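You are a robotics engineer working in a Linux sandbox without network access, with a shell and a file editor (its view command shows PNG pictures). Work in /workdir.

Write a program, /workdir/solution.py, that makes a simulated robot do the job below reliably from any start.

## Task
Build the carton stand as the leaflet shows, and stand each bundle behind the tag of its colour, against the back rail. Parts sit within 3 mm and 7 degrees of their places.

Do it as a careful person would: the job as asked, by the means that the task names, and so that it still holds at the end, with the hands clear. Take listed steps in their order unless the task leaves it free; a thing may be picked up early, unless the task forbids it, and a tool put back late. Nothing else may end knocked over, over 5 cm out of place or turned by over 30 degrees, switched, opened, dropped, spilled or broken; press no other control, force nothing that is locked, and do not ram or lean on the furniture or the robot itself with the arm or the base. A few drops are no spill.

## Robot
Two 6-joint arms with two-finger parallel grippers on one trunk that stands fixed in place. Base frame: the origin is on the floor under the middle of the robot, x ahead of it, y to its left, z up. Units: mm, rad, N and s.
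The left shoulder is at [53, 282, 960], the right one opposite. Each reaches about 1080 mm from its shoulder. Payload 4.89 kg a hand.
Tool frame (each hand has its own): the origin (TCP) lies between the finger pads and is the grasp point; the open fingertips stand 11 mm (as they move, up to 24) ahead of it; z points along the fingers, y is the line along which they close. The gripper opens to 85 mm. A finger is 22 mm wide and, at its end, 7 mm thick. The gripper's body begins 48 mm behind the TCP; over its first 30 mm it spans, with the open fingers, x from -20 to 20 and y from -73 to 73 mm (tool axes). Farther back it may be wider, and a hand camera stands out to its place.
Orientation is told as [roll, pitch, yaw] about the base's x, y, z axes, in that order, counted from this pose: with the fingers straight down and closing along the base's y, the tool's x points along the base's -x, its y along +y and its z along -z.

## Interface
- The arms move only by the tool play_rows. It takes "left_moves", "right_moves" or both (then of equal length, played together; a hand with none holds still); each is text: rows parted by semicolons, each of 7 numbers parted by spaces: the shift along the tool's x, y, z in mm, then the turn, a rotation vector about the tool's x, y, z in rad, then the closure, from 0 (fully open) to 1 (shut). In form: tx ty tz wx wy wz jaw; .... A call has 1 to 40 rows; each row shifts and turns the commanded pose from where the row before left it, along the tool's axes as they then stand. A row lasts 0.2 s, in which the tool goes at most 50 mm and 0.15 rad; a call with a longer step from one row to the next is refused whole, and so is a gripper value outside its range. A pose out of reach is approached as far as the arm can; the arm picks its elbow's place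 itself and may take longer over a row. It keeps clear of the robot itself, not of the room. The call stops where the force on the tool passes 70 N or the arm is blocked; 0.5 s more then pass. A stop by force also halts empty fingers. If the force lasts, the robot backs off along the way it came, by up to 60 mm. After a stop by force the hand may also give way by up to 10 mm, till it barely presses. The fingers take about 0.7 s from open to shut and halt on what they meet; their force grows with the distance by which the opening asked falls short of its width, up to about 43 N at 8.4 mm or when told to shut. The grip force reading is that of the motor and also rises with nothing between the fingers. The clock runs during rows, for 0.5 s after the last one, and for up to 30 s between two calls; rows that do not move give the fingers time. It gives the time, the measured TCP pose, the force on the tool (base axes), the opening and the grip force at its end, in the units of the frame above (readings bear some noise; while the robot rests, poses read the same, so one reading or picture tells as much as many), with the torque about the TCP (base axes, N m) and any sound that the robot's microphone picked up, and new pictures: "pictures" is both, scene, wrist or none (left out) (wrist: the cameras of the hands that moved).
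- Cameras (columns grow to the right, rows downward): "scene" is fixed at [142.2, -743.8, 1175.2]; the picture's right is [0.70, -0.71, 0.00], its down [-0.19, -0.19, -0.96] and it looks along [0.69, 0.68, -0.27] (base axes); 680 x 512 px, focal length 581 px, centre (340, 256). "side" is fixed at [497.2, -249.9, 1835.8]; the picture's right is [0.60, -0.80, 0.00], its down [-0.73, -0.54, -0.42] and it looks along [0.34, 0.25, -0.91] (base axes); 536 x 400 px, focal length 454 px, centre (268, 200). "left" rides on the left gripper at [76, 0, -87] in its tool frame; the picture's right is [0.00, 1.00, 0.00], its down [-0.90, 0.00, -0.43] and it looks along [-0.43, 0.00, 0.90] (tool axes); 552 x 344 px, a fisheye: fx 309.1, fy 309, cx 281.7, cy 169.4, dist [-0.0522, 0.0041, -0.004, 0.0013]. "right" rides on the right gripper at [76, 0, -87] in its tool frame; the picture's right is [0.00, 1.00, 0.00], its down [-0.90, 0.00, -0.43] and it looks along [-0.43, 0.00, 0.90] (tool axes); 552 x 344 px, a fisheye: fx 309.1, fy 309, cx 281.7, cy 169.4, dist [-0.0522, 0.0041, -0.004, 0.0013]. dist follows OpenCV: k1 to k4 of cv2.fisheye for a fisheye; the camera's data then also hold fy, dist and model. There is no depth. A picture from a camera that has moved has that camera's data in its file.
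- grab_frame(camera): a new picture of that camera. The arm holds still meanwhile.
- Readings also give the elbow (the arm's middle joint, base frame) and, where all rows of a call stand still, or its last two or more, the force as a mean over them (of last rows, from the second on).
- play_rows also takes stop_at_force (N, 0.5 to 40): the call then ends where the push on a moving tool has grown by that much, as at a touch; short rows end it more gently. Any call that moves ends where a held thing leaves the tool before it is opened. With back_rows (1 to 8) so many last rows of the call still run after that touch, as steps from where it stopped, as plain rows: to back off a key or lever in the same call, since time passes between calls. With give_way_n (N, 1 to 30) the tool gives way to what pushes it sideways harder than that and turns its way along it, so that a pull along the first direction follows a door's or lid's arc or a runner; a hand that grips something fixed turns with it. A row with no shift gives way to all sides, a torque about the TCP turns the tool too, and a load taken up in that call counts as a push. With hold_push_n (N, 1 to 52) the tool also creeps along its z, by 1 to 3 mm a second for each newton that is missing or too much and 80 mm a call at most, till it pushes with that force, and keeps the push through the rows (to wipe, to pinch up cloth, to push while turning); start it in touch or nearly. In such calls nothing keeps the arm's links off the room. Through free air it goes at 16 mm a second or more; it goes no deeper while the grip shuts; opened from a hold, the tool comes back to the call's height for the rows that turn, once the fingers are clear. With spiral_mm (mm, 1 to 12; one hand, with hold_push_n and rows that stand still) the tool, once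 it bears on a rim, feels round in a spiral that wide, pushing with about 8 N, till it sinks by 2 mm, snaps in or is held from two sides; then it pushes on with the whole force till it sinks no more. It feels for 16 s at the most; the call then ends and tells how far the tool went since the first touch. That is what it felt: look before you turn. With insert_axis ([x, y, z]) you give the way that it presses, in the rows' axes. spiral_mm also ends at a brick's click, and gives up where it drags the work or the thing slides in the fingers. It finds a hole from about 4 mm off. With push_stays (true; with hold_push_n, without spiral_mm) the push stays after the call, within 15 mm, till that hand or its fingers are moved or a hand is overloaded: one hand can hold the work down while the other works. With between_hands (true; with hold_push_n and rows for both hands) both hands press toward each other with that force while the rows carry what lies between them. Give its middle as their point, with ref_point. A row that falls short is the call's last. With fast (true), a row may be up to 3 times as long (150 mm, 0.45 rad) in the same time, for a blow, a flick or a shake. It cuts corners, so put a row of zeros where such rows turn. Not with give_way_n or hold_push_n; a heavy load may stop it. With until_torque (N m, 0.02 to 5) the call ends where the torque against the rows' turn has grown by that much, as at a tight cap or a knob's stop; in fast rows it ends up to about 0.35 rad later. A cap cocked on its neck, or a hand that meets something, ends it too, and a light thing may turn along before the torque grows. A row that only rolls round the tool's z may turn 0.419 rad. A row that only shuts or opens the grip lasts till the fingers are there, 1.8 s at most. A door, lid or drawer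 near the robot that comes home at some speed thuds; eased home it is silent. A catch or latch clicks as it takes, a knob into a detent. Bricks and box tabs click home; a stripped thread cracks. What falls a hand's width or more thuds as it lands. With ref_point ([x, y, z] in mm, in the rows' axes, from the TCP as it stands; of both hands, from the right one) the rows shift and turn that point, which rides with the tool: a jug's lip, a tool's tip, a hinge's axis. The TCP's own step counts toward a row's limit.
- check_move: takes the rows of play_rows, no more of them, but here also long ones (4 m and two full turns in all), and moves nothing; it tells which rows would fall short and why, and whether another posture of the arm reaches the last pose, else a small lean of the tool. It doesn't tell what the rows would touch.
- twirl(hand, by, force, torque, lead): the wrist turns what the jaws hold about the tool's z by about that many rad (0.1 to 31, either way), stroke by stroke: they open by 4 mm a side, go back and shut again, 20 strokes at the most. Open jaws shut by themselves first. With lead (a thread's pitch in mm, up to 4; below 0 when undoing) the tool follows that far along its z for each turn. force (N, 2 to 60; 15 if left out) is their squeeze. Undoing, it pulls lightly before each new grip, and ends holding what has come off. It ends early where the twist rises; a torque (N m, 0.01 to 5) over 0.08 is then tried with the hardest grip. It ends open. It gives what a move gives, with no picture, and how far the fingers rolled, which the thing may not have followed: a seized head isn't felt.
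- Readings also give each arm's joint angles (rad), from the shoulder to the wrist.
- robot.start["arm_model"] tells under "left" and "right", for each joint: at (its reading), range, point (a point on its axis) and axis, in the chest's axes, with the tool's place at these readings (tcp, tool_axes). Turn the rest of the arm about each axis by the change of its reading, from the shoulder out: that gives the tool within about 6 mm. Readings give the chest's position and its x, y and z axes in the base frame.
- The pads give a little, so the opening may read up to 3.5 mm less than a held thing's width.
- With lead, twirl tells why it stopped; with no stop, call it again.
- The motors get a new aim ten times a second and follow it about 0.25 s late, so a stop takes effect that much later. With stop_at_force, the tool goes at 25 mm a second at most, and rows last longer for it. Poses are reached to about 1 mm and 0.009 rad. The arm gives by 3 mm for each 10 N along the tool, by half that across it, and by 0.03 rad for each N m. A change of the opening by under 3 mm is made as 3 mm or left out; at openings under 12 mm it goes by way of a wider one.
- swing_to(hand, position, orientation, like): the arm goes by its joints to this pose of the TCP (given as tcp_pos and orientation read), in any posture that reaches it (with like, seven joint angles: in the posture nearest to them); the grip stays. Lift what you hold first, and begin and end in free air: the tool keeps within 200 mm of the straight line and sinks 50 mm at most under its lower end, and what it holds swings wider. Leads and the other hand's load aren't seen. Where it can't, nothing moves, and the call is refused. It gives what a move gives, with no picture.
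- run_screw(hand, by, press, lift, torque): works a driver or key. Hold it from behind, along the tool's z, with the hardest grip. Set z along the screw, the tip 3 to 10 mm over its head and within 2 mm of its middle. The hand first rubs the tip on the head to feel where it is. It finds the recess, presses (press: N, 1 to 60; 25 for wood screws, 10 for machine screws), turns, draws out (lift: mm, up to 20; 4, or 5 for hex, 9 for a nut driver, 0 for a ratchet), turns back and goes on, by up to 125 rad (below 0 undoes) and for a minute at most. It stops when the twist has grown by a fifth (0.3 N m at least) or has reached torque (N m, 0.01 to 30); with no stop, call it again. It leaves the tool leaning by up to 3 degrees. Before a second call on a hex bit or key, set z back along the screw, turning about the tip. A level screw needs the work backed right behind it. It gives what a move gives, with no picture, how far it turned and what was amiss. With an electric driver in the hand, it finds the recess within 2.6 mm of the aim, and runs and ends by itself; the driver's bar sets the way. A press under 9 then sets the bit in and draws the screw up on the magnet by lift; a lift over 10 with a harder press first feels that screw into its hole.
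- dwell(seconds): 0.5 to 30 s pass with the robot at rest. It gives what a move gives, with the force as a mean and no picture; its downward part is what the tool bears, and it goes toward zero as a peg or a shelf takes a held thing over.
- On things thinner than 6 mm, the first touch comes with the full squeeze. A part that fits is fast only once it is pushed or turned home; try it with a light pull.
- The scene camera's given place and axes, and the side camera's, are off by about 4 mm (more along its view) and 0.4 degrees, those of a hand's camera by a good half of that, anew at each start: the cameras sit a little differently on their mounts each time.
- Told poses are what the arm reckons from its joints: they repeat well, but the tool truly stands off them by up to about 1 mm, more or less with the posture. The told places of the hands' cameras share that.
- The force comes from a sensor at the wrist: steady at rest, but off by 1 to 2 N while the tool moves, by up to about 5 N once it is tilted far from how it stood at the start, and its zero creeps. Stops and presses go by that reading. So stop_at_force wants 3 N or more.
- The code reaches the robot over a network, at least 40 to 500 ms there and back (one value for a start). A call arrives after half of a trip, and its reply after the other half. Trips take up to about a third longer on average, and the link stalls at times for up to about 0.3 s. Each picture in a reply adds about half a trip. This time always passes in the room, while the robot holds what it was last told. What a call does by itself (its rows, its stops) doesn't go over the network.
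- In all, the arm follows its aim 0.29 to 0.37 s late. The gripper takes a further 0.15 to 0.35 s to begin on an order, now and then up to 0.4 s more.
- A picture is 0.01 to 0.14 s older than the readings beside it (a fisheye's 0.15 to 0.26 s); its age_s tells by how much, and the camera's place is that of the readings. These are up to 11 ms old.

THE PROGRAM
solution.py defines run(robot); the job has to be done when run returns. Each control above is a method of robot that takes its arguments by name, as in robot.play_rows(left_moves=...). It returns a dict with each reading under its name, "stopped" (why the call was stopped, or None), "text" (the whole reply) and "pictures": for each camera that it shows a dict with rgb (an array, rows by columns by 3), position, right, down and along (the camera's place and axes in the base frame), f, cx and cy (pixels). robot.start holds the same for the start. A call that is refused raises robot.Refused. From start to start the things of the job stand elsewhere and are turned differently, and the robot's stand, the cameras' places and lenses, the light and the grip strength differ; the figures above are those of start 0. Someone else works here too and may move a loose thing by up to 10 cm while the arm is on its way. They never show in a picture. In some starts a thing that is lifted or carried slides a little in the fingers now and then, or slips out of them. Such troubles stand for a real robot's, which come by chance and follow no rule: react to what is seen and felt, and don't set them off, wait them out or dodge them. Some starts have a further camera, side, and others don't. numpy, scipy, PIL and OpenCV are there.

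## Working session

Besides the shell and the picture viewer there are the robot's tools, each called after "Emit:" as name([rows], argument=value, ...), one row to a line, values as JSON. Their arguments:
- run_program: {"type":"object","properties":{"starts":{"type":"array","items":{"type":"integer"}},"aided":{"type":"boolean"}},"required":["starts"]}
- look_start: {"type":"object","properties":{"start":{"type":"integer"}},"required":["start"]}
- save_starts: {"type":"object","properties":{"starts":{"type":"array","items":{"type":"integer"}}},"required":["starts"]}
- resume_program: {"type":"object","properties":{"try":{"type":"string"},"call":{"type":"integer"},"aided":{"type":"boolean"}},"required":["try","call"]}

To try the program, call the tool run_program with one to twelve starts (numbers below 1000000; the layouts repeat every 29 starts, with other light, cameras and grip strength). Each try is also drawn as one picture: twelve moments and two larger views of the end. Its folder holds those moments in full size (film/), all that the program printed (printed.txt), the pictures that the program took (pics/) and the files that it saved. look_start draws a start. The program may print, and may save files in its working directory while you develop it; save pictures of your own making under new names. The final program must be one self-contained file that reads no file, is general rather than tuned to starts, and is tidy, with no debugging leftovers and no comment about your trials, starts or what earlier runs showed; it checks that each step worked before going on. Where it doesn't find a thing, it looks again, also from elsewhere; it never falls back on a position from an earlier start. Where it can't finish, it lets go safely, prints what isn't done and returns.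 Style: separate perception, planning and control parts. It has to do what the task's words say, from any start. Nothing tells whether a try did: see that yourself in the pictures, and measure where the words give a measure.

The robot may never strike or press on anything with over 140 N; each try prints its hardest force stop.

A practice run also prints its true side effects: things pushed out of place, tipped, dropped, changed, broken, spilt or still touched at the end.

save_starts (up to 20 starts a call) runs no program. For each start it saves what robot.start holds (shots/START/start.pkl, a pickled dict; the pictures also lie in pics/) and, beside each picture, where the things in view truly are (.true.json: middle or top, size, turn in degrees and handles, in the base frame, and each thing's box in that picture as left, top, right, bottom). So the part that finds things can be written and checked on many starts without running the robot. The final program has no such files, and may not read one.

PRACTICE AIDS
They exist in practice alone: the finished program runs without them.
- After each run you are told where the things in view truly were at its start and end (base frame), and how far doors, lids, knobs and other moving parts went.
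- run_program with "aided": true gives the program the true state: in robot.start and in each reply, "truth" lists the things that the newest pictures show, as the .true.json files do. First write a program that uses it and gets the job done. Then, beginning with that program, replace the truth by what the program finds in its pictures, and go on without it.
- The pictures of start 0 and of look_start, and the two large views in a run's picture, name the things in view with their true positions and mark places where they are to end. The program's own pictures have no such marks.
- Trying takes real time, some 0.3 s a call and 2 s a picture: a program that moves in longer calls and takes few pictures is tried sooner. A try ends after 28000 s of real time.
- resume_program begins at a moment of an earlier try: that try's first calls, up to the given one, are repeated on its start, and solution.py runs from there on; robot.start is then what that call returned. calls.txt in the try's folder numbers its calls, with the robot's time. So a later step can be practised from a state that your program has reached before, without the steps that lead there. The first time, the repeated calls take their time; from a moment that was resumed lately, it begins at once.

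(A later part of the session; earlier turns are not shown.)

Emit:
run_program(starts=[38,39,40,41,42,43,44,45,46,47,48,49])

```text
start 38: the program ran to its end; ended at 787 s after 307 calls; force stops 0; side effects: none; picture: runs/020_start38/film.png
truly, at the start (base frame, mm): stand base middle [811.0, -70.0, 778.0], turned -3.0 degrees; wire hoop middle [805.0, 290.0, 805.0], turned -90.0 degrees; wire hoop middle [805.0, 245.0, 805.0], turned -90.0 degrees; wire hoop middle [805.0, 200.0, 805.0], turned -90.0 degrees; wire hoop middle [805.0, 155.0, 805.0], turned -90.0 degrees; wire hoop middle [805.0, 110.0, 805.0], turned -90.0 degrees; back rail middle [620.0, -70.0, 772.0], turned -90.0 degrees; green size tag middle [675.0, 167.0, 787.0], turned -90.0 degrees; green-banded bundle middle [775.0, -311.0, 808.0], turned -90.0 degrees; blue size tag middle [675.0, 295.0, 787.0], turned -90.0 degrees; blue-banded bundle middle [775.0, -443.0, 813.0], turned -90.0 degrees; orange size tag middle [675.0, 103.0, 787.0], turned -90.0 degrees; orange-banded bundle middle [775.0, -245.0, 819.0], turned -90.0 degrees; red size tag middle [675.0, 231.0, 787.0], turned -90.0 degrees; red-banded bundle middle [775.0, -377.0, 826.0], turned -90.0 degrees; tag holder middle [675.0, 199.0, 767.0], turned -90.0 degrees
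truly, at the end (base frame, mm): stand base middle [811.0, -71.0, 778.0], turned -3.0 degrees; wire hoop middle [706.0, -41.0, 803.0], turned 177.0 degrees; wire hoop middle [762.0, -44.0, 803.0], turned 177.0 degrees; wire hoop middle [811.0, -46.0, 803.0], turned 177.0 degrees; wire hoop middle [864.0, -49.0, 803.0], turned -3.0 degrees; wire hoop middle [916.0, -52.0, 803.0], turned -3.0 degrees; back rail middle [817.0, 42.0, 794.0], turned -3.0 degrees; green size tag middle [728.0, -173.0, 785.0], turned -3.0 degrees; green-banded bundle middle [735.0, -26.0, 830.0], turned -3.0 degrees; blue size tag middle [780.0, -175.0, 785.0], turned 177.0 degrees; blue-banded bundle middle [787.0, -38.0, 835.0], turned -3.0 degrees; orange size tag middle [832.0, -178.0, 785.0], turned -3.0 degrees; orange-banded bundle middle [837.0, -51.0, 841.0], turned -3.0 degrees; red size tag middle [883.0, -181.0, 785.0], turned 177.0 degrees; red-banded bundle middle [889.0, -64.0, 848.0], turned -3.0 degrees; tag holder middle [675.0, 199.0, 767.0], turned -90.0 degrees
[100] LOWER FAILED hoop 1
[106] LOWER FAILED hoop 1
[230] REPLAN orange bundle
The stand is built, and each bundle stands behind its tag against the back rail.
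[307] END cpu 49 clock 787

start 39: the program ran to its end; ended at 837 s after 348 calls; force stops 0; side effects: none; picture: runs/020_start39/film.png
truly, at the start (base frame, mm): stand base middle [835.0, -20.0, 778.0], turned -90.0 degrees; wire hoop middle [855.0, 340.0, 805.0], turned -90.0 degrees; wire hoop middle [855.0, 295.0, 805.0], turned -90.0 degrees; wire hoop middle [855.0, 250.0, 805.0], turned -90.0 degrees; wire hoop middle [855.0, 205.0, 805.0], turned -90.0 degrees; wire hoop middle [855.0, 160.0, 805.0], turned -90.0 degrees; back rail middle [670.0, -20.0, 772.0], turned -90.0 degrees; green size tag middle [725.0, 217.0, 787.0], turned -90.0 degrees; green-banded bundle middle [825.0, -261.0, 808.0], turned -90.0 degrees; blue size tag middle [725.0, 345.0, 787.0], turned -90.0 degrees; blue-banded bundle middle [825.0, -393.0, 813.0], turned -90.0 degrees; orange size tag middle [725.0, 153.0, 787.0], turned -90.0 degrees; orange-banded bundle middle [825.0, -195.0, 819.0], turned -90.0 degrees; red size tag middle [725.0, 281.0, 787.0], turned -90.0 degrees; red-banded bundle middle [825.0, -327.0, 826.0], turned -90.0 degrees; tag holder middle [725.0, 249.0, 767.0], turned -90.0 degrees
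truly, at the end (base frame, mm): stand base middle [835.0, -20.0, 778.0], turned -90.0 degrees; wire hoop middle [861.0, 83.0, 803.0], turned -90.0 degrees; wire hoop middle [860.0, 32.0, 803.0], turned -90.0 degrees; wire hoop middle [861.0, -20.0, 803.0], turned -90.0 degrees; wire hoop middle [861.0, -72.0, 803.0], turned -90.0 degrees; wire hoop middle [859.0, -126.0, 803.0], turned -90.0 degrees; back rail middle [948.0, -21.0, 794.0], turned -90.0 degrees; green size tag middle [729.0, 58.0, 785.0], turned -90.0 degrees; green-banded bundle middle [876.0, 58.0, 830.0], turned -90.0 degrees; blue size tag middle [729.0, 5.0, 785.0], turned -90.0 degrees; blue-banded bundle middle [866.0, 7.0, 835.0], turned -90.0 degrees; orange size tag middle [729.0, -46.0, 785.0], turned -90.0 degrees; orange-banded bundle middle [855.0, -46.0, 841.0], turned -90.0 degrees; red size tag middle [729.0, -98.0, 785.0], turned -90.0 degrees; red-banded bundle middle [846.0, -98.0, 848.0], turned -90.0 degrees; tag holder middle [725.0, 249.0, 767.0], turned -90.0 degrees
[ 58]    LOST in play left 10 from [848.9 205.4 858.6] at [849.2 205.5 898.3] gap 0.0 stopped in row 10 (left hand): the held thing left the tool; the comma
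Looking again: the hoop 3 slipped out of the left hand.
[ 80] FOUND hoop 3 [854. 205. 806.] up [-0. -0.  1.]
[172]    LOST in play left 17 from [724.6 217.7 847. ] at [724.3 216.7 896.3] gap 0.0 stopped in row 5 (left hand): the held thing left the tool; the comman
Looking again: the green tag slipped out of the left hand.
[193] FOUND green tag [724. 217. 788.] up [-0. -0.  1.]
[323] REPLAN blue bundle
The stand is built, and each bundle stands behind its tag against the back rail.
[348] END cpu 53 clock 837

start 40: the program ran to its end; ended at 804 s after 325 calls; force stops 0; side effects: none; picture: runs/020_start40/film.png
truly, at the start (base frame, mm): stand base middle [885.0, -120.0, 778.0], turned -90.0 degrees; wire hoop middle [905.0, 240.0, 805.0], turned -90.0 degrees; wire hoop middle [905.0, 195.0, 805.0], turned -90.0 degrees; wire hoop middle [905.0, 150.0, 805.0], turned -90.0 degrees; wire hoop middle [905.0, 105.0, 805.0], turned -90.0 degrees; wire hoop middle [905.0, 60.0, 805.0], turned -90.0 degrees; back rail middle [720.0, -120.0, 772.0], turned -90.0 degrees; green size tag middle [775.0, 117.0, 787.0], turned -90.0 degrees; green-banded bundle middle [875.0, -361.0, 808.0], turned -90.0 degrees; blue size tag middle [775.0, 245.0, 787.0], turned -90.0 degrees; blue-banded bundle middle [875.0, -493.0, 813.0], turned -90.0 degrees; orange size tag middle [775.0, 53.0, 787.0], turned -90.0 degrees; orange-banded bundle middle [875.0, -295.0, 819.0], turned -90.0 degrees; red size tag middle [775.0, 181.0, 787.0], turned -90.0 degrees; red-banded bundle middle [875.0, -427.0, 826.0], turned -90.0 degrees; tag holder middle [775.0, 149.0, 767.0], turned -90.0 degrees
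truly, at the end (base frame, mm): stand base middle [885.0, -120.0, 778.0], turned -90.0 degrees; wire hoop middle [910.0, -16.0, 803.0], turned -90.0 degrees; wire hoop middle [910.0, -69.0, 803.0], turned -90.0 degrees; wire hoop middle [911.0, -118.0, 803.0], turned -90.0 degrees; wire hoop middle [911.0, -172.0, 803.0], turned -90.0 degrees; wire hoop middle [910.0, -224.0, 803.0], turned -90.0 degrees; back rail middle [998.0, -121.0, 794.0], turned -90.0 degrees; green size tag middle [779.0, -42.0, 785.0], turned -90.0 degrees; green-banded bundle middle [926.0, -42.0, 830.0], turned -90.0 degrees; blue size tag middle [779.0, -94.0, 785.0], turned -90.0 degrees; blue-banded bundle middle [916.0, -94.0, 835.0], turned -90.0 degrees; orange size tag middle [779.0, -146.0, 785.0], turned -90.0 degrees; orange-banded bundle middle [906.0, -147.0, 841.0], turned -90.0 degrees; red size tag middle [779.0, -198.0, 785.0], turned -90.0 degrees; red-banded bundle middle [896.0, -198.0, 848.0], turned -90.0 degrees
[ 71] SEAT hoop 4 [ 0.45  1.04 -2.76 -0.51  0.1  -0.13] base [ 884.63 -119.95  781.58    0.     -0.     -0.05] OFF
[105] SEAT hoop 2 [-0.4   0.44 -2.59  2.99  0.36  0.43] base [ 885.46 -120.7   781.58   -0.     -0.     -0.06] OFF
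The stand is built, and each bundle stands behind its tag against the back rail.
[325] END cpu 48 clock 804

start 41: the program ran to its end; ended at 764 s after 308 calls; force stops 0; side effects: none; picture: runs/020_start41/film.png
truly, at the start (base frame, mm): stand base middle [853.0, -138.0, 778.0], turned -88.0 degrees; wire hoop middle [860.0, 223.0, 805.0], turned -88.0 degrees; wire hoop middle [862.0, 178.0, 805.0], turned -88.0 degrees; wire hoop middle [863.0, 133.0, 805.0], turned -88.0 degrees; wire hoop middle [865.0, 88.0, 805.0], turned -88.0 degrees; wire hoop middle [867.0, 43.0, 805.0], turned -88.0 degrees; back rail middle [688.0, -143.0, 772.0], turned -88.0 degrees; green size tag middle [735.0, 95.0, 787.0], turned -88.0 degrees; green-banded bundle middle [851.0, -379.0, 808.0], turned -88.0 degrees; blue size tag middle [730.0, 223.0, 787.0], turned -88.0 degrees; blue-banded bundle middle [855.0, -511.0, 813.0], turned -88.0 degrees; orange size tag middle [737.0, 31.0, 787.0], turned -88.0 degrees; orange-banded bundle middle [849.0, -313.0, 819.0], turned -88.0 degrees; red size tag middle [733.0, 159.0, 787.0], turned -88.0 degrees; red-banded bundle middle [853.0, -445.0, 826.0], turned -88.0 degrees; stand board middle [823.0, -139.0, 754.0], turned -88.0 degrees
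truly, at the end (base frame, mm): stand base middle [853.0, -138.0, 778.0], turned -88.0 degrees; wire hoop middle [875.0, -32.0, 803.0], turned -88.0 degrees; wire hoop middle [875.0, -85.0, 803.0], turned -88.0 degrees; wire hoop middle [878.0, -136.0, 803.0], turned -88.0 degrees; wire hoop middle [879.0, -188.0, 803.0], turned -88.0 degrees; wire hoop middle [882.0, -241.0, 803.0], turned -88.0 degrees; back rail middle [965.0, -133.0, 794.0], turned -88.0 degrees; green size tag middle [744.0, -64.0, 785.0], turned -88.0 degrees; green-banded bundle middle [891.0, -59.0, 830.0], turned -88.0 degrees; blue size tag middle [745.0, -116.0, 785.0], turned -88.0 degrees; blue-banded bundle middle [882.0, -111.0, 835.0], turned -88.0 degrees; orange size tag middle [748.0, -168.0, 785.0], turned -88.0 degrees; orange-banded bundle middle [874.0, -162.0, 841.0], turned -88.0 degrees; red size tag middle [749.0, -220.0, 785.0], turned -88.0 degrees; red-banded bundle middle [866.0, -215.0, 848.0], turned -88.0 degrees
[ 89] SEAT hoop 4 [ 0.15  0.17 -2.58 -2.38 -0.13 -0.19] base [ 852.65 -138.73  779.75    0.      0.      1.94] OFF
[141] PICK back rail     right cost 18.5 site [  0. -39.  29.] w18 tilt 40 roll   80 str 527 room 8.4 open 36 at [ 690. -191.  797.] cpu 1.7
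[147] PUT  back rail     right cost  7.4 site [  0. -39.  29.] w18 tilt 40 roll   83 str 807 room 2.3 open 25 lean 0 cpu 0.0
The stand is built, and each bundle stands behind its tag against the back rail.
[308] END cpu 40 clock 764

start 42: the program ran to its end; ended at 1067 s after 436 calls; force stops 0; side effects: none; picture: runs/020_start42/film.png
truly, at the start (base frame, mm): stand base middle [870.0, 17.0, 778.0], turned 1.0 degrees; wire hoop middle [855.0, 390.0, 805.0], turned -90.0 degrees; wire hoop middle [855.0, 345.0, 805.0], turned -90.0 degrees; wire hoop middle [855.0, 300.0, 805.0], turned -90.0 degrees; wire hoop middle [855.0, 255.0, 805.0], turned -90.0 degrees; wire hoop middle [855.0, 210.0, 805.0], turned -90.0 degrees; back rail middle [670.0, 30.0, 772.0], turned -90.0 degrees; green size tag middle [725.0, 267.0, 787.0], turned -90.0 degrees; green-banded bundle middle [825.0, -211.0, 808.0], turned -90.0 degrees; blue size tag middle [725.0, 395.0, 787.0], turned -90.0 degrees; blue-banded bundle middle [825.0, -343.0, 813.0], turned -90.0 degrees; orange size tag middle [725.0, 203.0, 787.0], turned -90.0 degrees; orange-banded bundle middle [825.0, -145.0, 819.0], turned -90.0 degrees; red size tag middle [725.0, 331.0, 787.0], turned -90.0 degrees; red-banded bundle middle [825.0, -277.0, 826.0], turned -90.0 degrees; tag holder middle [725.0, 299.0, 767.0], turned -90.0 degrees
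truly, at the end (base frame, mm): stand base middle [870.0, 17.0, 778.0], turned 1.0 degrees; wire hoop middle [766.0, 40.0, 803.0], turned -179.0 degrees; wire hoop middle [870.0, 42.0, 803.0], turned -179.0 degrees; wire hoop middle [922.0, 43.0, 803.0], turned -179.0 degrees; wire hoop middle [975.0, 43.0, 803.0], turned -179.0 degrees; wire hoop middle [817.0, 40.0, 803.0], turned 1.0 degrees; back rail middle [868.0, 129.0, 794.0], turned 1.0 degrees; green size tag middle [794.0, -90.0, 785.0], turned -179.0 degrees; green-banded bundle middle [793.0, 55.0, 830.0], turned 1.0 degrees; blue size tag middle [847.0, -90.0, 785.0], turned -178.0 degrees; blue-banded bundle middle [845.0, 47.0, 835.0], turned 1.0 degrees; orange size tag middle [899.0, -89.0, 785.0], turned 1.0 degrees; orange-banded bundle middle [895.0, 38.0, 841.0], turned -179.0 degrees; red size tag middle [950.0, -88.0, 785.0], turned -179.0 degrees; red-banded bundle middle [948.0, 30.0, 848.0], turned -179.0 degrees; tag holder middle [725.0, 299.0, 767.0], turned -90.0 degrees
[ 60]    LOST in play left 24 from [848.6 208.4 897.2] at [913.3  45.7 911.2] gap 0.0 stopped in row 21 (left hand): the held thing left the tool; the comma
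Looking again: the hoop 4 slipped out of the left hand.
[ 81] FOUND hoop 4 [930.  57. 783.] up [-0.  1. -0.]
[ 81] PICK hoop 4        left  cost 18.5 site [45.  0. 40.] w 6 skim tilt 10 roll  -21 str 773 room 1.7 open 24 at [918. 100. 808.] cpu 7.3
[ 87] PASS hoop 4        right cost  7.8 site [ 0.  0. 83.] w 6 tilt 50 roll  137 str 738 room 9.2 open 24 at [824. -35. 899.] cpu 1.2
[ 92] PASS hoop 4        right cost  7.7 site [ 0.  0. 83.] w 6 tilt 50 roll  125 str 738 room 9.2 open 24 at [825. -36. 898.] cpu 1.2
[179] LOWER FAILED back rail
Looking again: the green tag was not seen in the hand, over the stand.
[216] PICK hoop 5        right cost 30.0 site [45.  0. 56.] w 6 skim tilt 30 roll   16 str 784 room 0.1 open 11 at [957.  -0. 827.] cpu 1.5
[222] PASS hoop 5        left  cost  6.3 site [-45.   0.  56.] w 6 tilt 28 roll   47 str 721 room 9.2 open 24 at [810.  49. 961.] cpu 1.0
[227] PUT  hoop 5        right cost 13.3 site [45.  0. 56.] w 6 skim tilt 32 roll   17 str 780 room -0.5 open 11 lean 0 cpu 0.0
[297]    LOST in play left 26 from [ 805.9 -146.3  899. ] at [ 806.2 -146.3  979.8] gap 29.2 stopped in row 5 (left hand): the held thing left the tool; the comman
Looking again: the orange bundle slipped out of the left hand.
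[317] FOUND orange bundle [ 820. -147.  819.] up [-0. -0.  1.]
The stand is built, and each bundle stands behind its tag against the back rail.
[436] END cpu 98 clock 1067

start 43: the program ran to its end; ended at 748 s after 348 calls; force stops 0; side effects: none; picture: runs/020_start43/film.png
truly, at the start (base frame, mm): stand base middle [840.0, -27.0, 778.0], turned -90.0 degrees; wire hoop middle [859.0, 333.0, 805.0], turned -90.0 degrees; wire hoop middle [859.0, 288.0, 805.0], turned -90.0 degrees; wire hoop middle [859.0, 243.0, 805.0], turned -90.0 degrees; wire hoop middle [859.0, 198.0, 805.0], turned -90.0 degrees; wire hoop middle [860.0, 153.0, 805.0], turned -90.0 degrees; back rail middle [675.0, -28.0, 772.0], turned -90.0 degrees; green size tag middle [729.0, 209.0, 787.0], turned -90.0 degrees; green-banded bundle middle [831.0, -268.0, 808.0], turned -90.0 degrees; blue size tag middle [729.0, 337.0, 787.0], turned -90.0 degrees; blue-banded bundle middle [823.0, -399.0, 813.0], turned -91.0 degrees; orange size tag middle [730.0, 145.0, 787.0], turned -90.0 degrees; orange-banded bundle middle [831.0, -202.0, 819.0], turned -90.0 degrees; red size tag middle [729.0, 273.0, 787.0], turned -90.0 degrees; red-banded bundle middle [832.0, -334.0, 826.0], turned -90.0 degrees; tag holder middle [729.0, 241.0, 767.0], turned -90.0 degrees
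truly, at the end (base frame, mm): stand base middle [840.0, -27.0, 778.0], turned -90.0 degrees; wire hoop middle [866.0, 78.0, 803.0], turned -90.0 degrees; wire hoop middle [866.0, 24.0, 803.0], turned -90.0 degrees; wire hoop middle [866.0, -25.0, 803.0], turned -90.0 degrees; wire hoop middle [866.0, -132.0, 803.0], turned -90.0 degrees; wire hoop middle [866.0, -80.0, 803.0], turned -90.0 degrees; back rail middle [953.0, -27.0, 794.0], turned -90.0 degrees; green size tag middle [734.0, 50.0, 785.0], turned -90.0 degrees; green-banded bundle middle [881.0, 51.0, 830.0], turned -90.0 degrees; blue size tag middle [734.0, -1.0, 785.0], turned 91.0 degrees; blue-banded bundle middle [870.0, -1.0, 835.0], turned -90.0 degrees; orange size tag middle [735.0, -54.0, 785.0], turned -90.0 degrees; orange-banded bundle middle [861.0, -54.0, 841.0], turned -90.0 degrees; red size tag middle [734.0, -105.0, 785.0], turned -90.0 degrees; red-banded bundle middle [851.0, -105.0, 848.0], turned -90.0 degrees; tag holder middle [729.0, 241.0, 767.0], turned -90.0 degrees
[ 45] REPLAN hoop 5
[ 82] REPLAN hoop 1
[167]    LOST in play left 23 from [729.8 337.7 847.1] at [731.5 249.9 897.8] gap 0.0 stopped in row 9 (left hand): the held thing left the tool; the comman
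Looking again: the blue tag slipped out of the left hand.
[189] FOUND blue tag [682. 309. 761.] up [1. 0. 0.]
[189] PICK blue tag      left  cost 13.1 site [ 0.  0. 25.] w50 skim tilt  0 roll    9 str 522 room 1.7 open 68 at [682. 309. 781.] cpu 6.7
[196] PUT  blue tag      left  cost  7.1 site [ 0.  0. 25.] w50 skim tilt  0 roll  161 str 730 room 1.7 open 68 lean 90 cpu 6.0
[206] NOT SEATED blue tag [742.68 -82.63 783.34 -74.14 -66.01 -74.14]
[206] PICK blue tag      right cost 27.1 site [ 0.  0. 38.] w34 skim tilt 30 roll  -53 str 762 room 1.7 open 52 at [748. -39. 808.] cpu 0.6
[213] PUT  blue tag      right cost  9.1 site [ 0.  0. 38.] w34 skim tilt 60 roll   16 str 548 room 2.4 open 39 lean 0 cpu 0.0
[254] REPLAN red tag
The stand is built, and each bundle stands behind its tag against the back rail.
[348] END cpu 62 clock 748

start 44: the program ran to its end; ended at 628 s after 287 calls; force stops 0; side effects: none; picture: runs/020_start44/film.png
truly, at the start (base frame, mm): stand base middle [847.0, -27.0, 778.0], turned -90.0 degrees; wire hoop middle [868.0, 333.0, 805.0], turned -90.0 degrees; wire hoop middle [867.0, 288.0, 805.0], turned -90.0 degrees; wire hoop middle [867.0, 243.0, 805.0], turned -90.0 degrees; wire hoop middle [867.0, 198.0, 805.0], turned -90.0 degrees; wire hoop middle [867.0, 153.0, 805.0], turned -90.0 degrees; back rail middle [682.0, -27.0, 772.0], turned -90.0 degrees; green size tag middle [737.0, 210.0, 787.0], turned -90.0 degrees; green-banded bundle middle [836.0, -268.0, 808.0], turned -90.0 degrees; blue size tag middle [738.0, 338.0, 787.0], turned -90.0 degrees; blue-banded bundle middle [836.0, -400.0, 813.0], turned -90.0 degrees; orange size tag middle [737.0, 146.0, 787.0], turned -90.0 degrees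; orange-banded bundle middle [837.0, -202.0, 819.0], turned -90.0 degrees; red size tag middle [737.0, 274.0, 787.0], turned -90.0 degrees; red-banded bundle middle [836.0, -334.0, 826.0], turned -90.0 degrees; tag holder middle [737.0, 242.0, 767.0], turned -90.0 degrees
truly, at the end (base frame, mm): stand base middle [847.0, -27.0, 778.0], turned -90.0 degrees; wire hoop middle [873.0, 77.0, 803.0], turned -90.0 degrees; wire hoop middle [873.0, 25.0, 803.0], turned -90.0 degrees; wire hoop middle [872.0, -27.0, 803.0], turned -90.0 degrees; wire hoop middle [872.0, -79.0, 803.0], turned -90.0 degrees; wire hoop middle [871.0, -131.0, 803.0], turned -90.0 degrees; back rail middle [960.0, -27.0, 794.0], turned -90.0 degrees; green size tag middle [742.0, 51.0, 785.0], turned -90.0 degrees; green-banded bundle middle [888.0, 51.0, 830.0], turned -90.0 degrees; blue size tag middle [741.0, -1.0, 785.0], turned -90.0 degrees; blue-banded bundle middle [877.0, -1.0, 835.0], turned -90.0 degrees; orange size tag middle [741.0, -53.0, 785.0], turned -90.0 degrees; orange-banded bundle middle [866.0, -52.0, 841.0], turned -90.0 degrees; red size tag middle [741.0, -105.0, 785.0], turned -90.0 degrees; red-banded bundle middle [858.0, -104.0, 848.0], turned -90.0 degrees; tag holder middle [737.0, 242.0, 767.0], turned -90.0 degrees
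The stand is built, and each bundle stands behind its tag against the back rail.
[287] END cpu 37 clock 628

start 45: the program ran to its end; ended at 682 s after 293 calls; force stops 0; side effects: none; picture: runs/020_start45/film.png
truly, at the start (base frame, mm): stand base middle [850.0, -180.0, 778.0], turned -89.0 degrees; wire hoop middle [864.0, 180.0, 805.0], turned -89.0 degrees; wire hoop middle [865.0, 135.0, 805.0], turned -89.0 degrees; wire hoop middle [865.0, 90.0, 805.0], turned -89.0 degrees; wire hoop middle [866.0, 45.0, 805.0], turned -89.0 degrees; wire hoop middle [867.0, 0.0, 805.0], turned -89.0 degrees; back rail middle [685.0, -183.0, 772.0], turned -89.0 degrees; green size tag middle [736.0, 55.0, 787.0], turned -89.0 degrees; green-banded bundle middle [844.0, -421.0, 808.0], turned -89.0 degrees; blue size tag middle [734.0, 183.0, 787.0], turned -89.0 degrees; blue-banded bundle middle [846.0, -553.0, 813.0], turned -89.0 degrees; orange size tag middle [737.0, -9.0, 787.0], turned -89.0 degrees; orange-banded bundle middle [843.0, -355.0, 819.0], turned -89.0 degrees; red size tag middle [735.0, 119.0, 787.0], turned -89.0 degrees; red-banded bundle middle [845.0, -487.0, 826.0], turned -89.0 degrees; stand board middle [820.0, -181.0, 754.0], turned -89.0 degrees
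truly, at the end (base frame, mm): stand base middle [850.0, -180.0, 778.0], turned -89.0 degrees; wire hoop middle [873.0, -75.0, 803.0], turned -89.0 degrees; wire hoop middle [875.0, -130.0, 803.0], turned -89.0 degrees; wire hoop middle [874.0, -179.0, 803.0], turned -89.0 degrees; wire hoop middle [875.0, -230.0, 803.0], turned -89.0 degrees; wire hoop middle [877.0, -284.0, 803.0], turned -89.0 degrees; back rail middle [963.0, -179.0, 794.0], turned -89.0 degrees; green size tag middle [743.0, -104.0, 785.0], turned -89.0 degrees; green-banded bundle middle [890.0, -101.0, 830.0], turned -89.0 degrees; blue size tag middle [744.0, -156.0, 785.0], turned -89.0 degrees; blue-banded bundle middle [881.0, -154.0, 835.0], turned -89.0 degrees; orange size tag middle [745.0, -208.0, 785.0], turned -89.0 degrees; orange-banded bundle middle [871.0, -207.0, 841.0], turned -89.0 degrees; red size tag middle [745.0, -260.0, 785.0], turned -89.0 degrees; red-banded bundle middle [862.0, -258.0, 848.0], turned -89.0 degrees
The stand is built, and each bundle stands behind its tag against the back rail.
[293] END cpu 44 clock 682

start 46: the program ran to its end; ended at 699 s after 308 calls; force stops 0; side effects: none; picture: runs/020_start46/film.png
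truly, at the start (base frame, mm): stand base middle [885.0, -20.0, 778.0], turned -90.0 degrees; wire hoop middle [905.0, 340.0, 805.0], turned -90.0 degrees; wire hoop middle [905.0, 295.0, 805.0], turned -90.0 degrees; wire hoop middle [905.0, 250.0, 805.0], turned -90.0 degrees; wire hoop middle [905.0, 205.0, 805.0], turned -90.0 degrees; wire hoop middle [905.0, 160.0, 805.0], turned -90.0 degrees; back rail middle [720.0, -20.0, 772.0], turned -90.0 degrees; green size tag middle [775.0, 217.0, 787.0], turned -90.0 degrees; green-banded bundle middle [875.0, -261.0, 808.0], turned -90.0 degrees; blue size tag middle [775.0, 345.0, 787.0], turned -90.0 degrees; blue-banded bundle middle [875.0, -393.0, 813.0], turned -90.0 degrees; orange size tag middle [775.0, 153.0, 787.0], turned -90.0 degrees; orange-banded bundle middle [875.0, -195.0, 819.0], turned -90.0 degrees; red size tag middle [775.0, 281.0, 787.0], turned -90.0 degrees; red-banded bundle middle [875.0, -327.0, 826.0], turned -90.0 degrees; tag holder middle [775.0, 249.0, 767.0], turned -90.0 degrees
truly, at the end (base frame, mm): stand base middle [885.0, -20.0, 778.0], turned -90.0 degrees; wire hoop middle [911.0, 84.0, 803.0], turned -90.0 degrees; wire hoop middle [911.0, 32.0, 803.0], turned -90.0 degrees; wire hoop middle [910.0, -18.0, 803.0], turned -90.0 degrees; wire hoop middle [910.0, -72.0, 803.0], turned -90.0 degrees; wire hoop middle [910.0, -124.0, 803.0], turned -90.0 degrees; back rail middle [998.0, -20.0, 794.0], turned -90.0 degrees; green size tag middle [780.0, 57.0, 785.0], turned -90.0 degrees; green-banded bundle middle [926.0, 58.0, 830.0], turned -90.0 degrees; blue size tag middle [779.0, 6.0, 785.0], turned -90.0 degrees; blue-banded bundle middle [916.0, 6.0,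 835.0], turned -90.0 degrees; orange size tag middle [780.0, -46.0, 785.0], turned -90.0 degrees; orange-banded bundle middle [906.0, -46.0, 841.0], turned -90.0 degrees; red size tag middle [780.0, -98.0, 785.0], turned -90.0 degrees; red-banded bundle middle [896.0, -98.0, 848.0], turned -90.0 degrees
[132] LOWER FAILED back rail
[142] NOT SEATED back rail [997.07 -21.35 793.16   0.68 -17.21  -0.05]
The stand is built, and each bundle stands behind its tag against the back rail.
[308] END cpu 42 clock 699

start 47: the program ran to its end; ended at 677 s after 291 calls; force stops 0; side effects: none; picture: runs/020_start47/film.png
truly, at the start (base frame, mm): stand base middle [842.0, -181.0, 778.0], turned -91.0 degrees; wire hoop middle [868.0, 178.0, 805.0], turned -91.0 degrees; wire hoop middle [867.0, 133.0, 805.0], turned -91.0 degrees; wire hoop middle [867.0, 88.0, 805.0], turned -91.0 degrees; wire hoop middle [866.0, 43.0, 805.0], turned -91.0 degrees; wire hoop middle [865.0, -2.0, 805.0], turned -91.0 degrees; back rail middle [677.0, -178.0, 772.0], turned -91.0 degrees; green size tag middle [736.0, 58.0, 787.0], turned -91.0 degrees; green-banded bundle middle [827.0, -422.0, 808.0], turned -91.0 degrees; blue size tag middle [738.0, 186.0, 787.0], turned -91.0 degrees; blue-banded bundle middle [825.0, -554.0, 813.0], turned -91.0 degrees; orange size tag middle [735.0, -6.0, 787.0], turned -91.0 degrees; orange-banded bundle middle [829.0, -356.0, 819.0], turned -91.0 degrees; red size tag middle [737.0, 122.0, 787.0], turned -91.0 degrees; red-banded bundle middle [826.0, -488.0, 826.0], turned -91.0 degrees; tag holder middle [737.0, 90.0, 767.0], turned -91.0 degrees
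truly, at the end (base frame, mm): stand base middle [842.0, -181.0, 778.0], turned -91.0 degrees; wire hoop middle [868.0, -78.0, 803.0], turned -91.0 degrees; wire hoop middle [867.0, -128.0, 803.0], turned -91.0 degrees; wire hoop middle [867.0, -179.0, 803.0], turned -91.0 degrees; wire hoop middle [866.0, -236.0, 803.0], turned -91.0 degrees; wire hoop middle [865.0, -283.0, 803.0], turned -91.0 degrees; back rail middle [955.0, -182.0, 794.0], turned -91.0 degrees; green size tag middle [738.0, -101.0, 785.0], turned -91.0 degrees; green-banded bundle middle [884.0, -104.0, 830.0], turned -91.0 degrees; blue size tag middle [736.0, -154.0, 785.0], turned -91.0 degrees; blue-banded bundle middle [874.0, -156.0, 835.0], turned -91.0 degrees; orange size tag middle [736.0, -206.0, 785.0], turned -91.0 degrees; orange-banded bundle middle [862.0, -207.0, 841.0], turned -91.0 degrees; red size tag middle [735.0, -257.0, 785.0], turned -91.0 degrees; red-banded bundle middle [852.0, -260.0, 848.0], turned -91.0 degrees
The stand is built, and each bundle stands behind its tag against the back rail.
[291] END cpu 37 clock 677

start 48: the program ran to its end; ended at 617 s after 287 calls; force stops 0; side effects: none; picture: runs/020_start48/film.png
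truly, at the start (base frame, mm): stand base middle [835.0, -20.0, 778.0], turned -90.0 degrees; wire hoop middle [855.0, 340.0, 805.0], turned -90.0 degrees; wire hoop middle [855.0, 295.0, 805.0], turned -90.0 degrees; wire hoop middle [855.0, 250.0, 805.0], turned -90.0 degrees; wire hoop middle [855.0, 205.0, 805.0], turned -90.0 degrees; wire hoop middle [855.0, 160.0, 805.0], turned -90.0 degrees; back rail middle [670.0, -20.0, 772.0], turned -90.0 degrees; green size tag middle [725.0, 217.0, 787.0], turned -90.0 degrees; green-banded bundle middle [825.0, -261.0, 808.0], turned -90.0 degrees; blue size tag middle [725.0, 345.0, 787.0], turned -90.0 degrees; blue-banded bundle middle [818.0, -412.0, 813.0], turned -68.0 degrees; orange size tag middle [725.0, 153.0, 787.0], turned -90.0 degrees; orange-banded bundle middle [825.0, -195.0, 819.0], turned -90.0 degrees; red size tag middle [725.0, 281.0, 787.0], turned -90.0 degrees; red-banded bundle middle [825.0, -327.0, 826.0], turned -90.0 degrees; tag holder middle [725.0, 249.0, 767.0], turned -90.0 degrees
truly, at the end (base frame, mm): stand base middle [835.0, -20.0, 778.0], turned -90.0 degrees; wire hoop middle [861.0, 83.0, 803.0], turned -90.0 degrees; wire hoop middle [861.0, 34.0, 803.0], turned -90.0 degrees; wire hoop middle [861.0, -20.0, 803.0], turned -90.0 degrees; wire hoop middle [860.0, -71.0, 803.0], turned -90.0 degrees; wire hoop middle [860.0, -126.0, 803.0], turned -90.0 degrees; back rail middle [948.0, -20.0, 794.0], turned -90.0 degrees; green size tag middle [729.0, 57.0, 785.0], turned -90.0 degrees; green-banded bundle middle [876.0, 58.0, 830.0], turned -90.0 degrees; blue size tag middle [729.0, 5.0, 785.0], turned -90.0 degrees; blue-banded bundle middle [865.0, 6.0,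 835.0], turned -90.0 degrees; orange size tag middle [729.0, -47.0, 785.0], turned -90.0 degrees; orange-banded bundle middle [856.0, -47.0, 841.0], turned -90.0 degrees; red size tag middle [729.0, -98.0, 785.0], turned -90.0 degrees; red-banded bundle middle [846.0, -97.0, 848.0], turned -90.0 degrees; tag holder middle [725.0, 249.0, 767.0], turned -90.0 degrees
truly, parts that move: flat sock carton first long base flap turns from 90 (shut) to 0 (open) degrees: 0 at the start, 0 to 0 on the way, 0 at the end
The stand is built, and each bundle stands behind its tag against the back rail.
[287] END cpu 37 clock 616

start 49: the program ran to its end; ended at 708 s after 293 calls; force stops 0; side effects: none; picture: runs/020_start49/film.png
truly, at the start (base frame, mm): stand base middle [785.0, -180.0, 778.0], turned -90.0 degrees; wire hoop middle [802.0, 180.0, 805.0], turned -90.0 degrees; wire hoop middle [803.0, 135.0, 805.0], turned -90.0 degrees; wire hoop middle [803.0, 90.0, 805.0], turned -90.0 degrees; wire hoop middle [803.0, 45.0, 805.0], turned -90.0 degrees; wire hoop middle [804.0, 0.0, 805.0], turned -90.0 degrees; back rail middle [620.0, -181.0, 772.0], turned -90.0 degrees; green size tag middle [673.0, 56.0, 787.0], turned -90.0 degrees; green-banded bundle middle [777.0, -421.0, 808.0], turned -90.0 degrees; blue size tag middle [672.0, 184.0, 787.0], turned -90.0 degrees; blue-banded bundle middle [778.0, -553.0, 813.0], turned -90.0 degrees; orange size tag middle [674.0, -8.0, 787.0], turned -90.0 degrees; orange-banded bundle middle [776.0, -355.0, 819.0], turned -90.0 degrees; red size tag middle [673.0, 120.0, 787.0], turned -90.0 degrees; red-banded bundle middle [777.0, -487.0, 826.0], turned -90.0 degrees; tag holder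 middle [673.0, 88.0, 767.0], turned -90.0 degrees
truly, at the end (base frame, mm): stand base middle [785.0, -180.0, 778.0], turned -90.0 degrees; wire hoop middle [810.0, -76.0, 803.0], turned -90.0 degrees; wire hoop middle [809.0, -130.0, 803.0], turned -90.0 degrees; wire hoop middle [811.0, -182.0, 803.0], turned -90.0 degrees; wire hoop middle [810.0, -234.0, 803.0], turned -90.0 degrees; wire hoop middle [811.0, -283.0, 803.0], turned -90.0 degrees; back rail middle [898.0, -179.0, 794.0], turned -90.0 degrees; green size tag middle [679.0, -103.0, 785.0], turned -89.0 degrees; green-banded bundle middle [825.0, -102.0, 830.0], turned -90.0 degrees; blue size tag middle [679.0, -154.0, 785.0], turned -90.0 degrees; blue-banded bundle middle [816.0, -154.0, 835.0], turned -90.0 degrees; orange size tag middle [679.0, -207.0, 785.0], turned -90.0 degrees; orange-banded bundle middle [806.0, -207.0, 841.0], turned -90.0 degrees; red size tag middle [680.0, -259.0, 785.0], turned -90.0 degrees; red-banded bundle middle [796.0, -258.0, 848.0], turned -90.0 degrees
The stand is built, and each bundle stands behind its tag against the back rail.
[293] END cpu 38 clock 708
```

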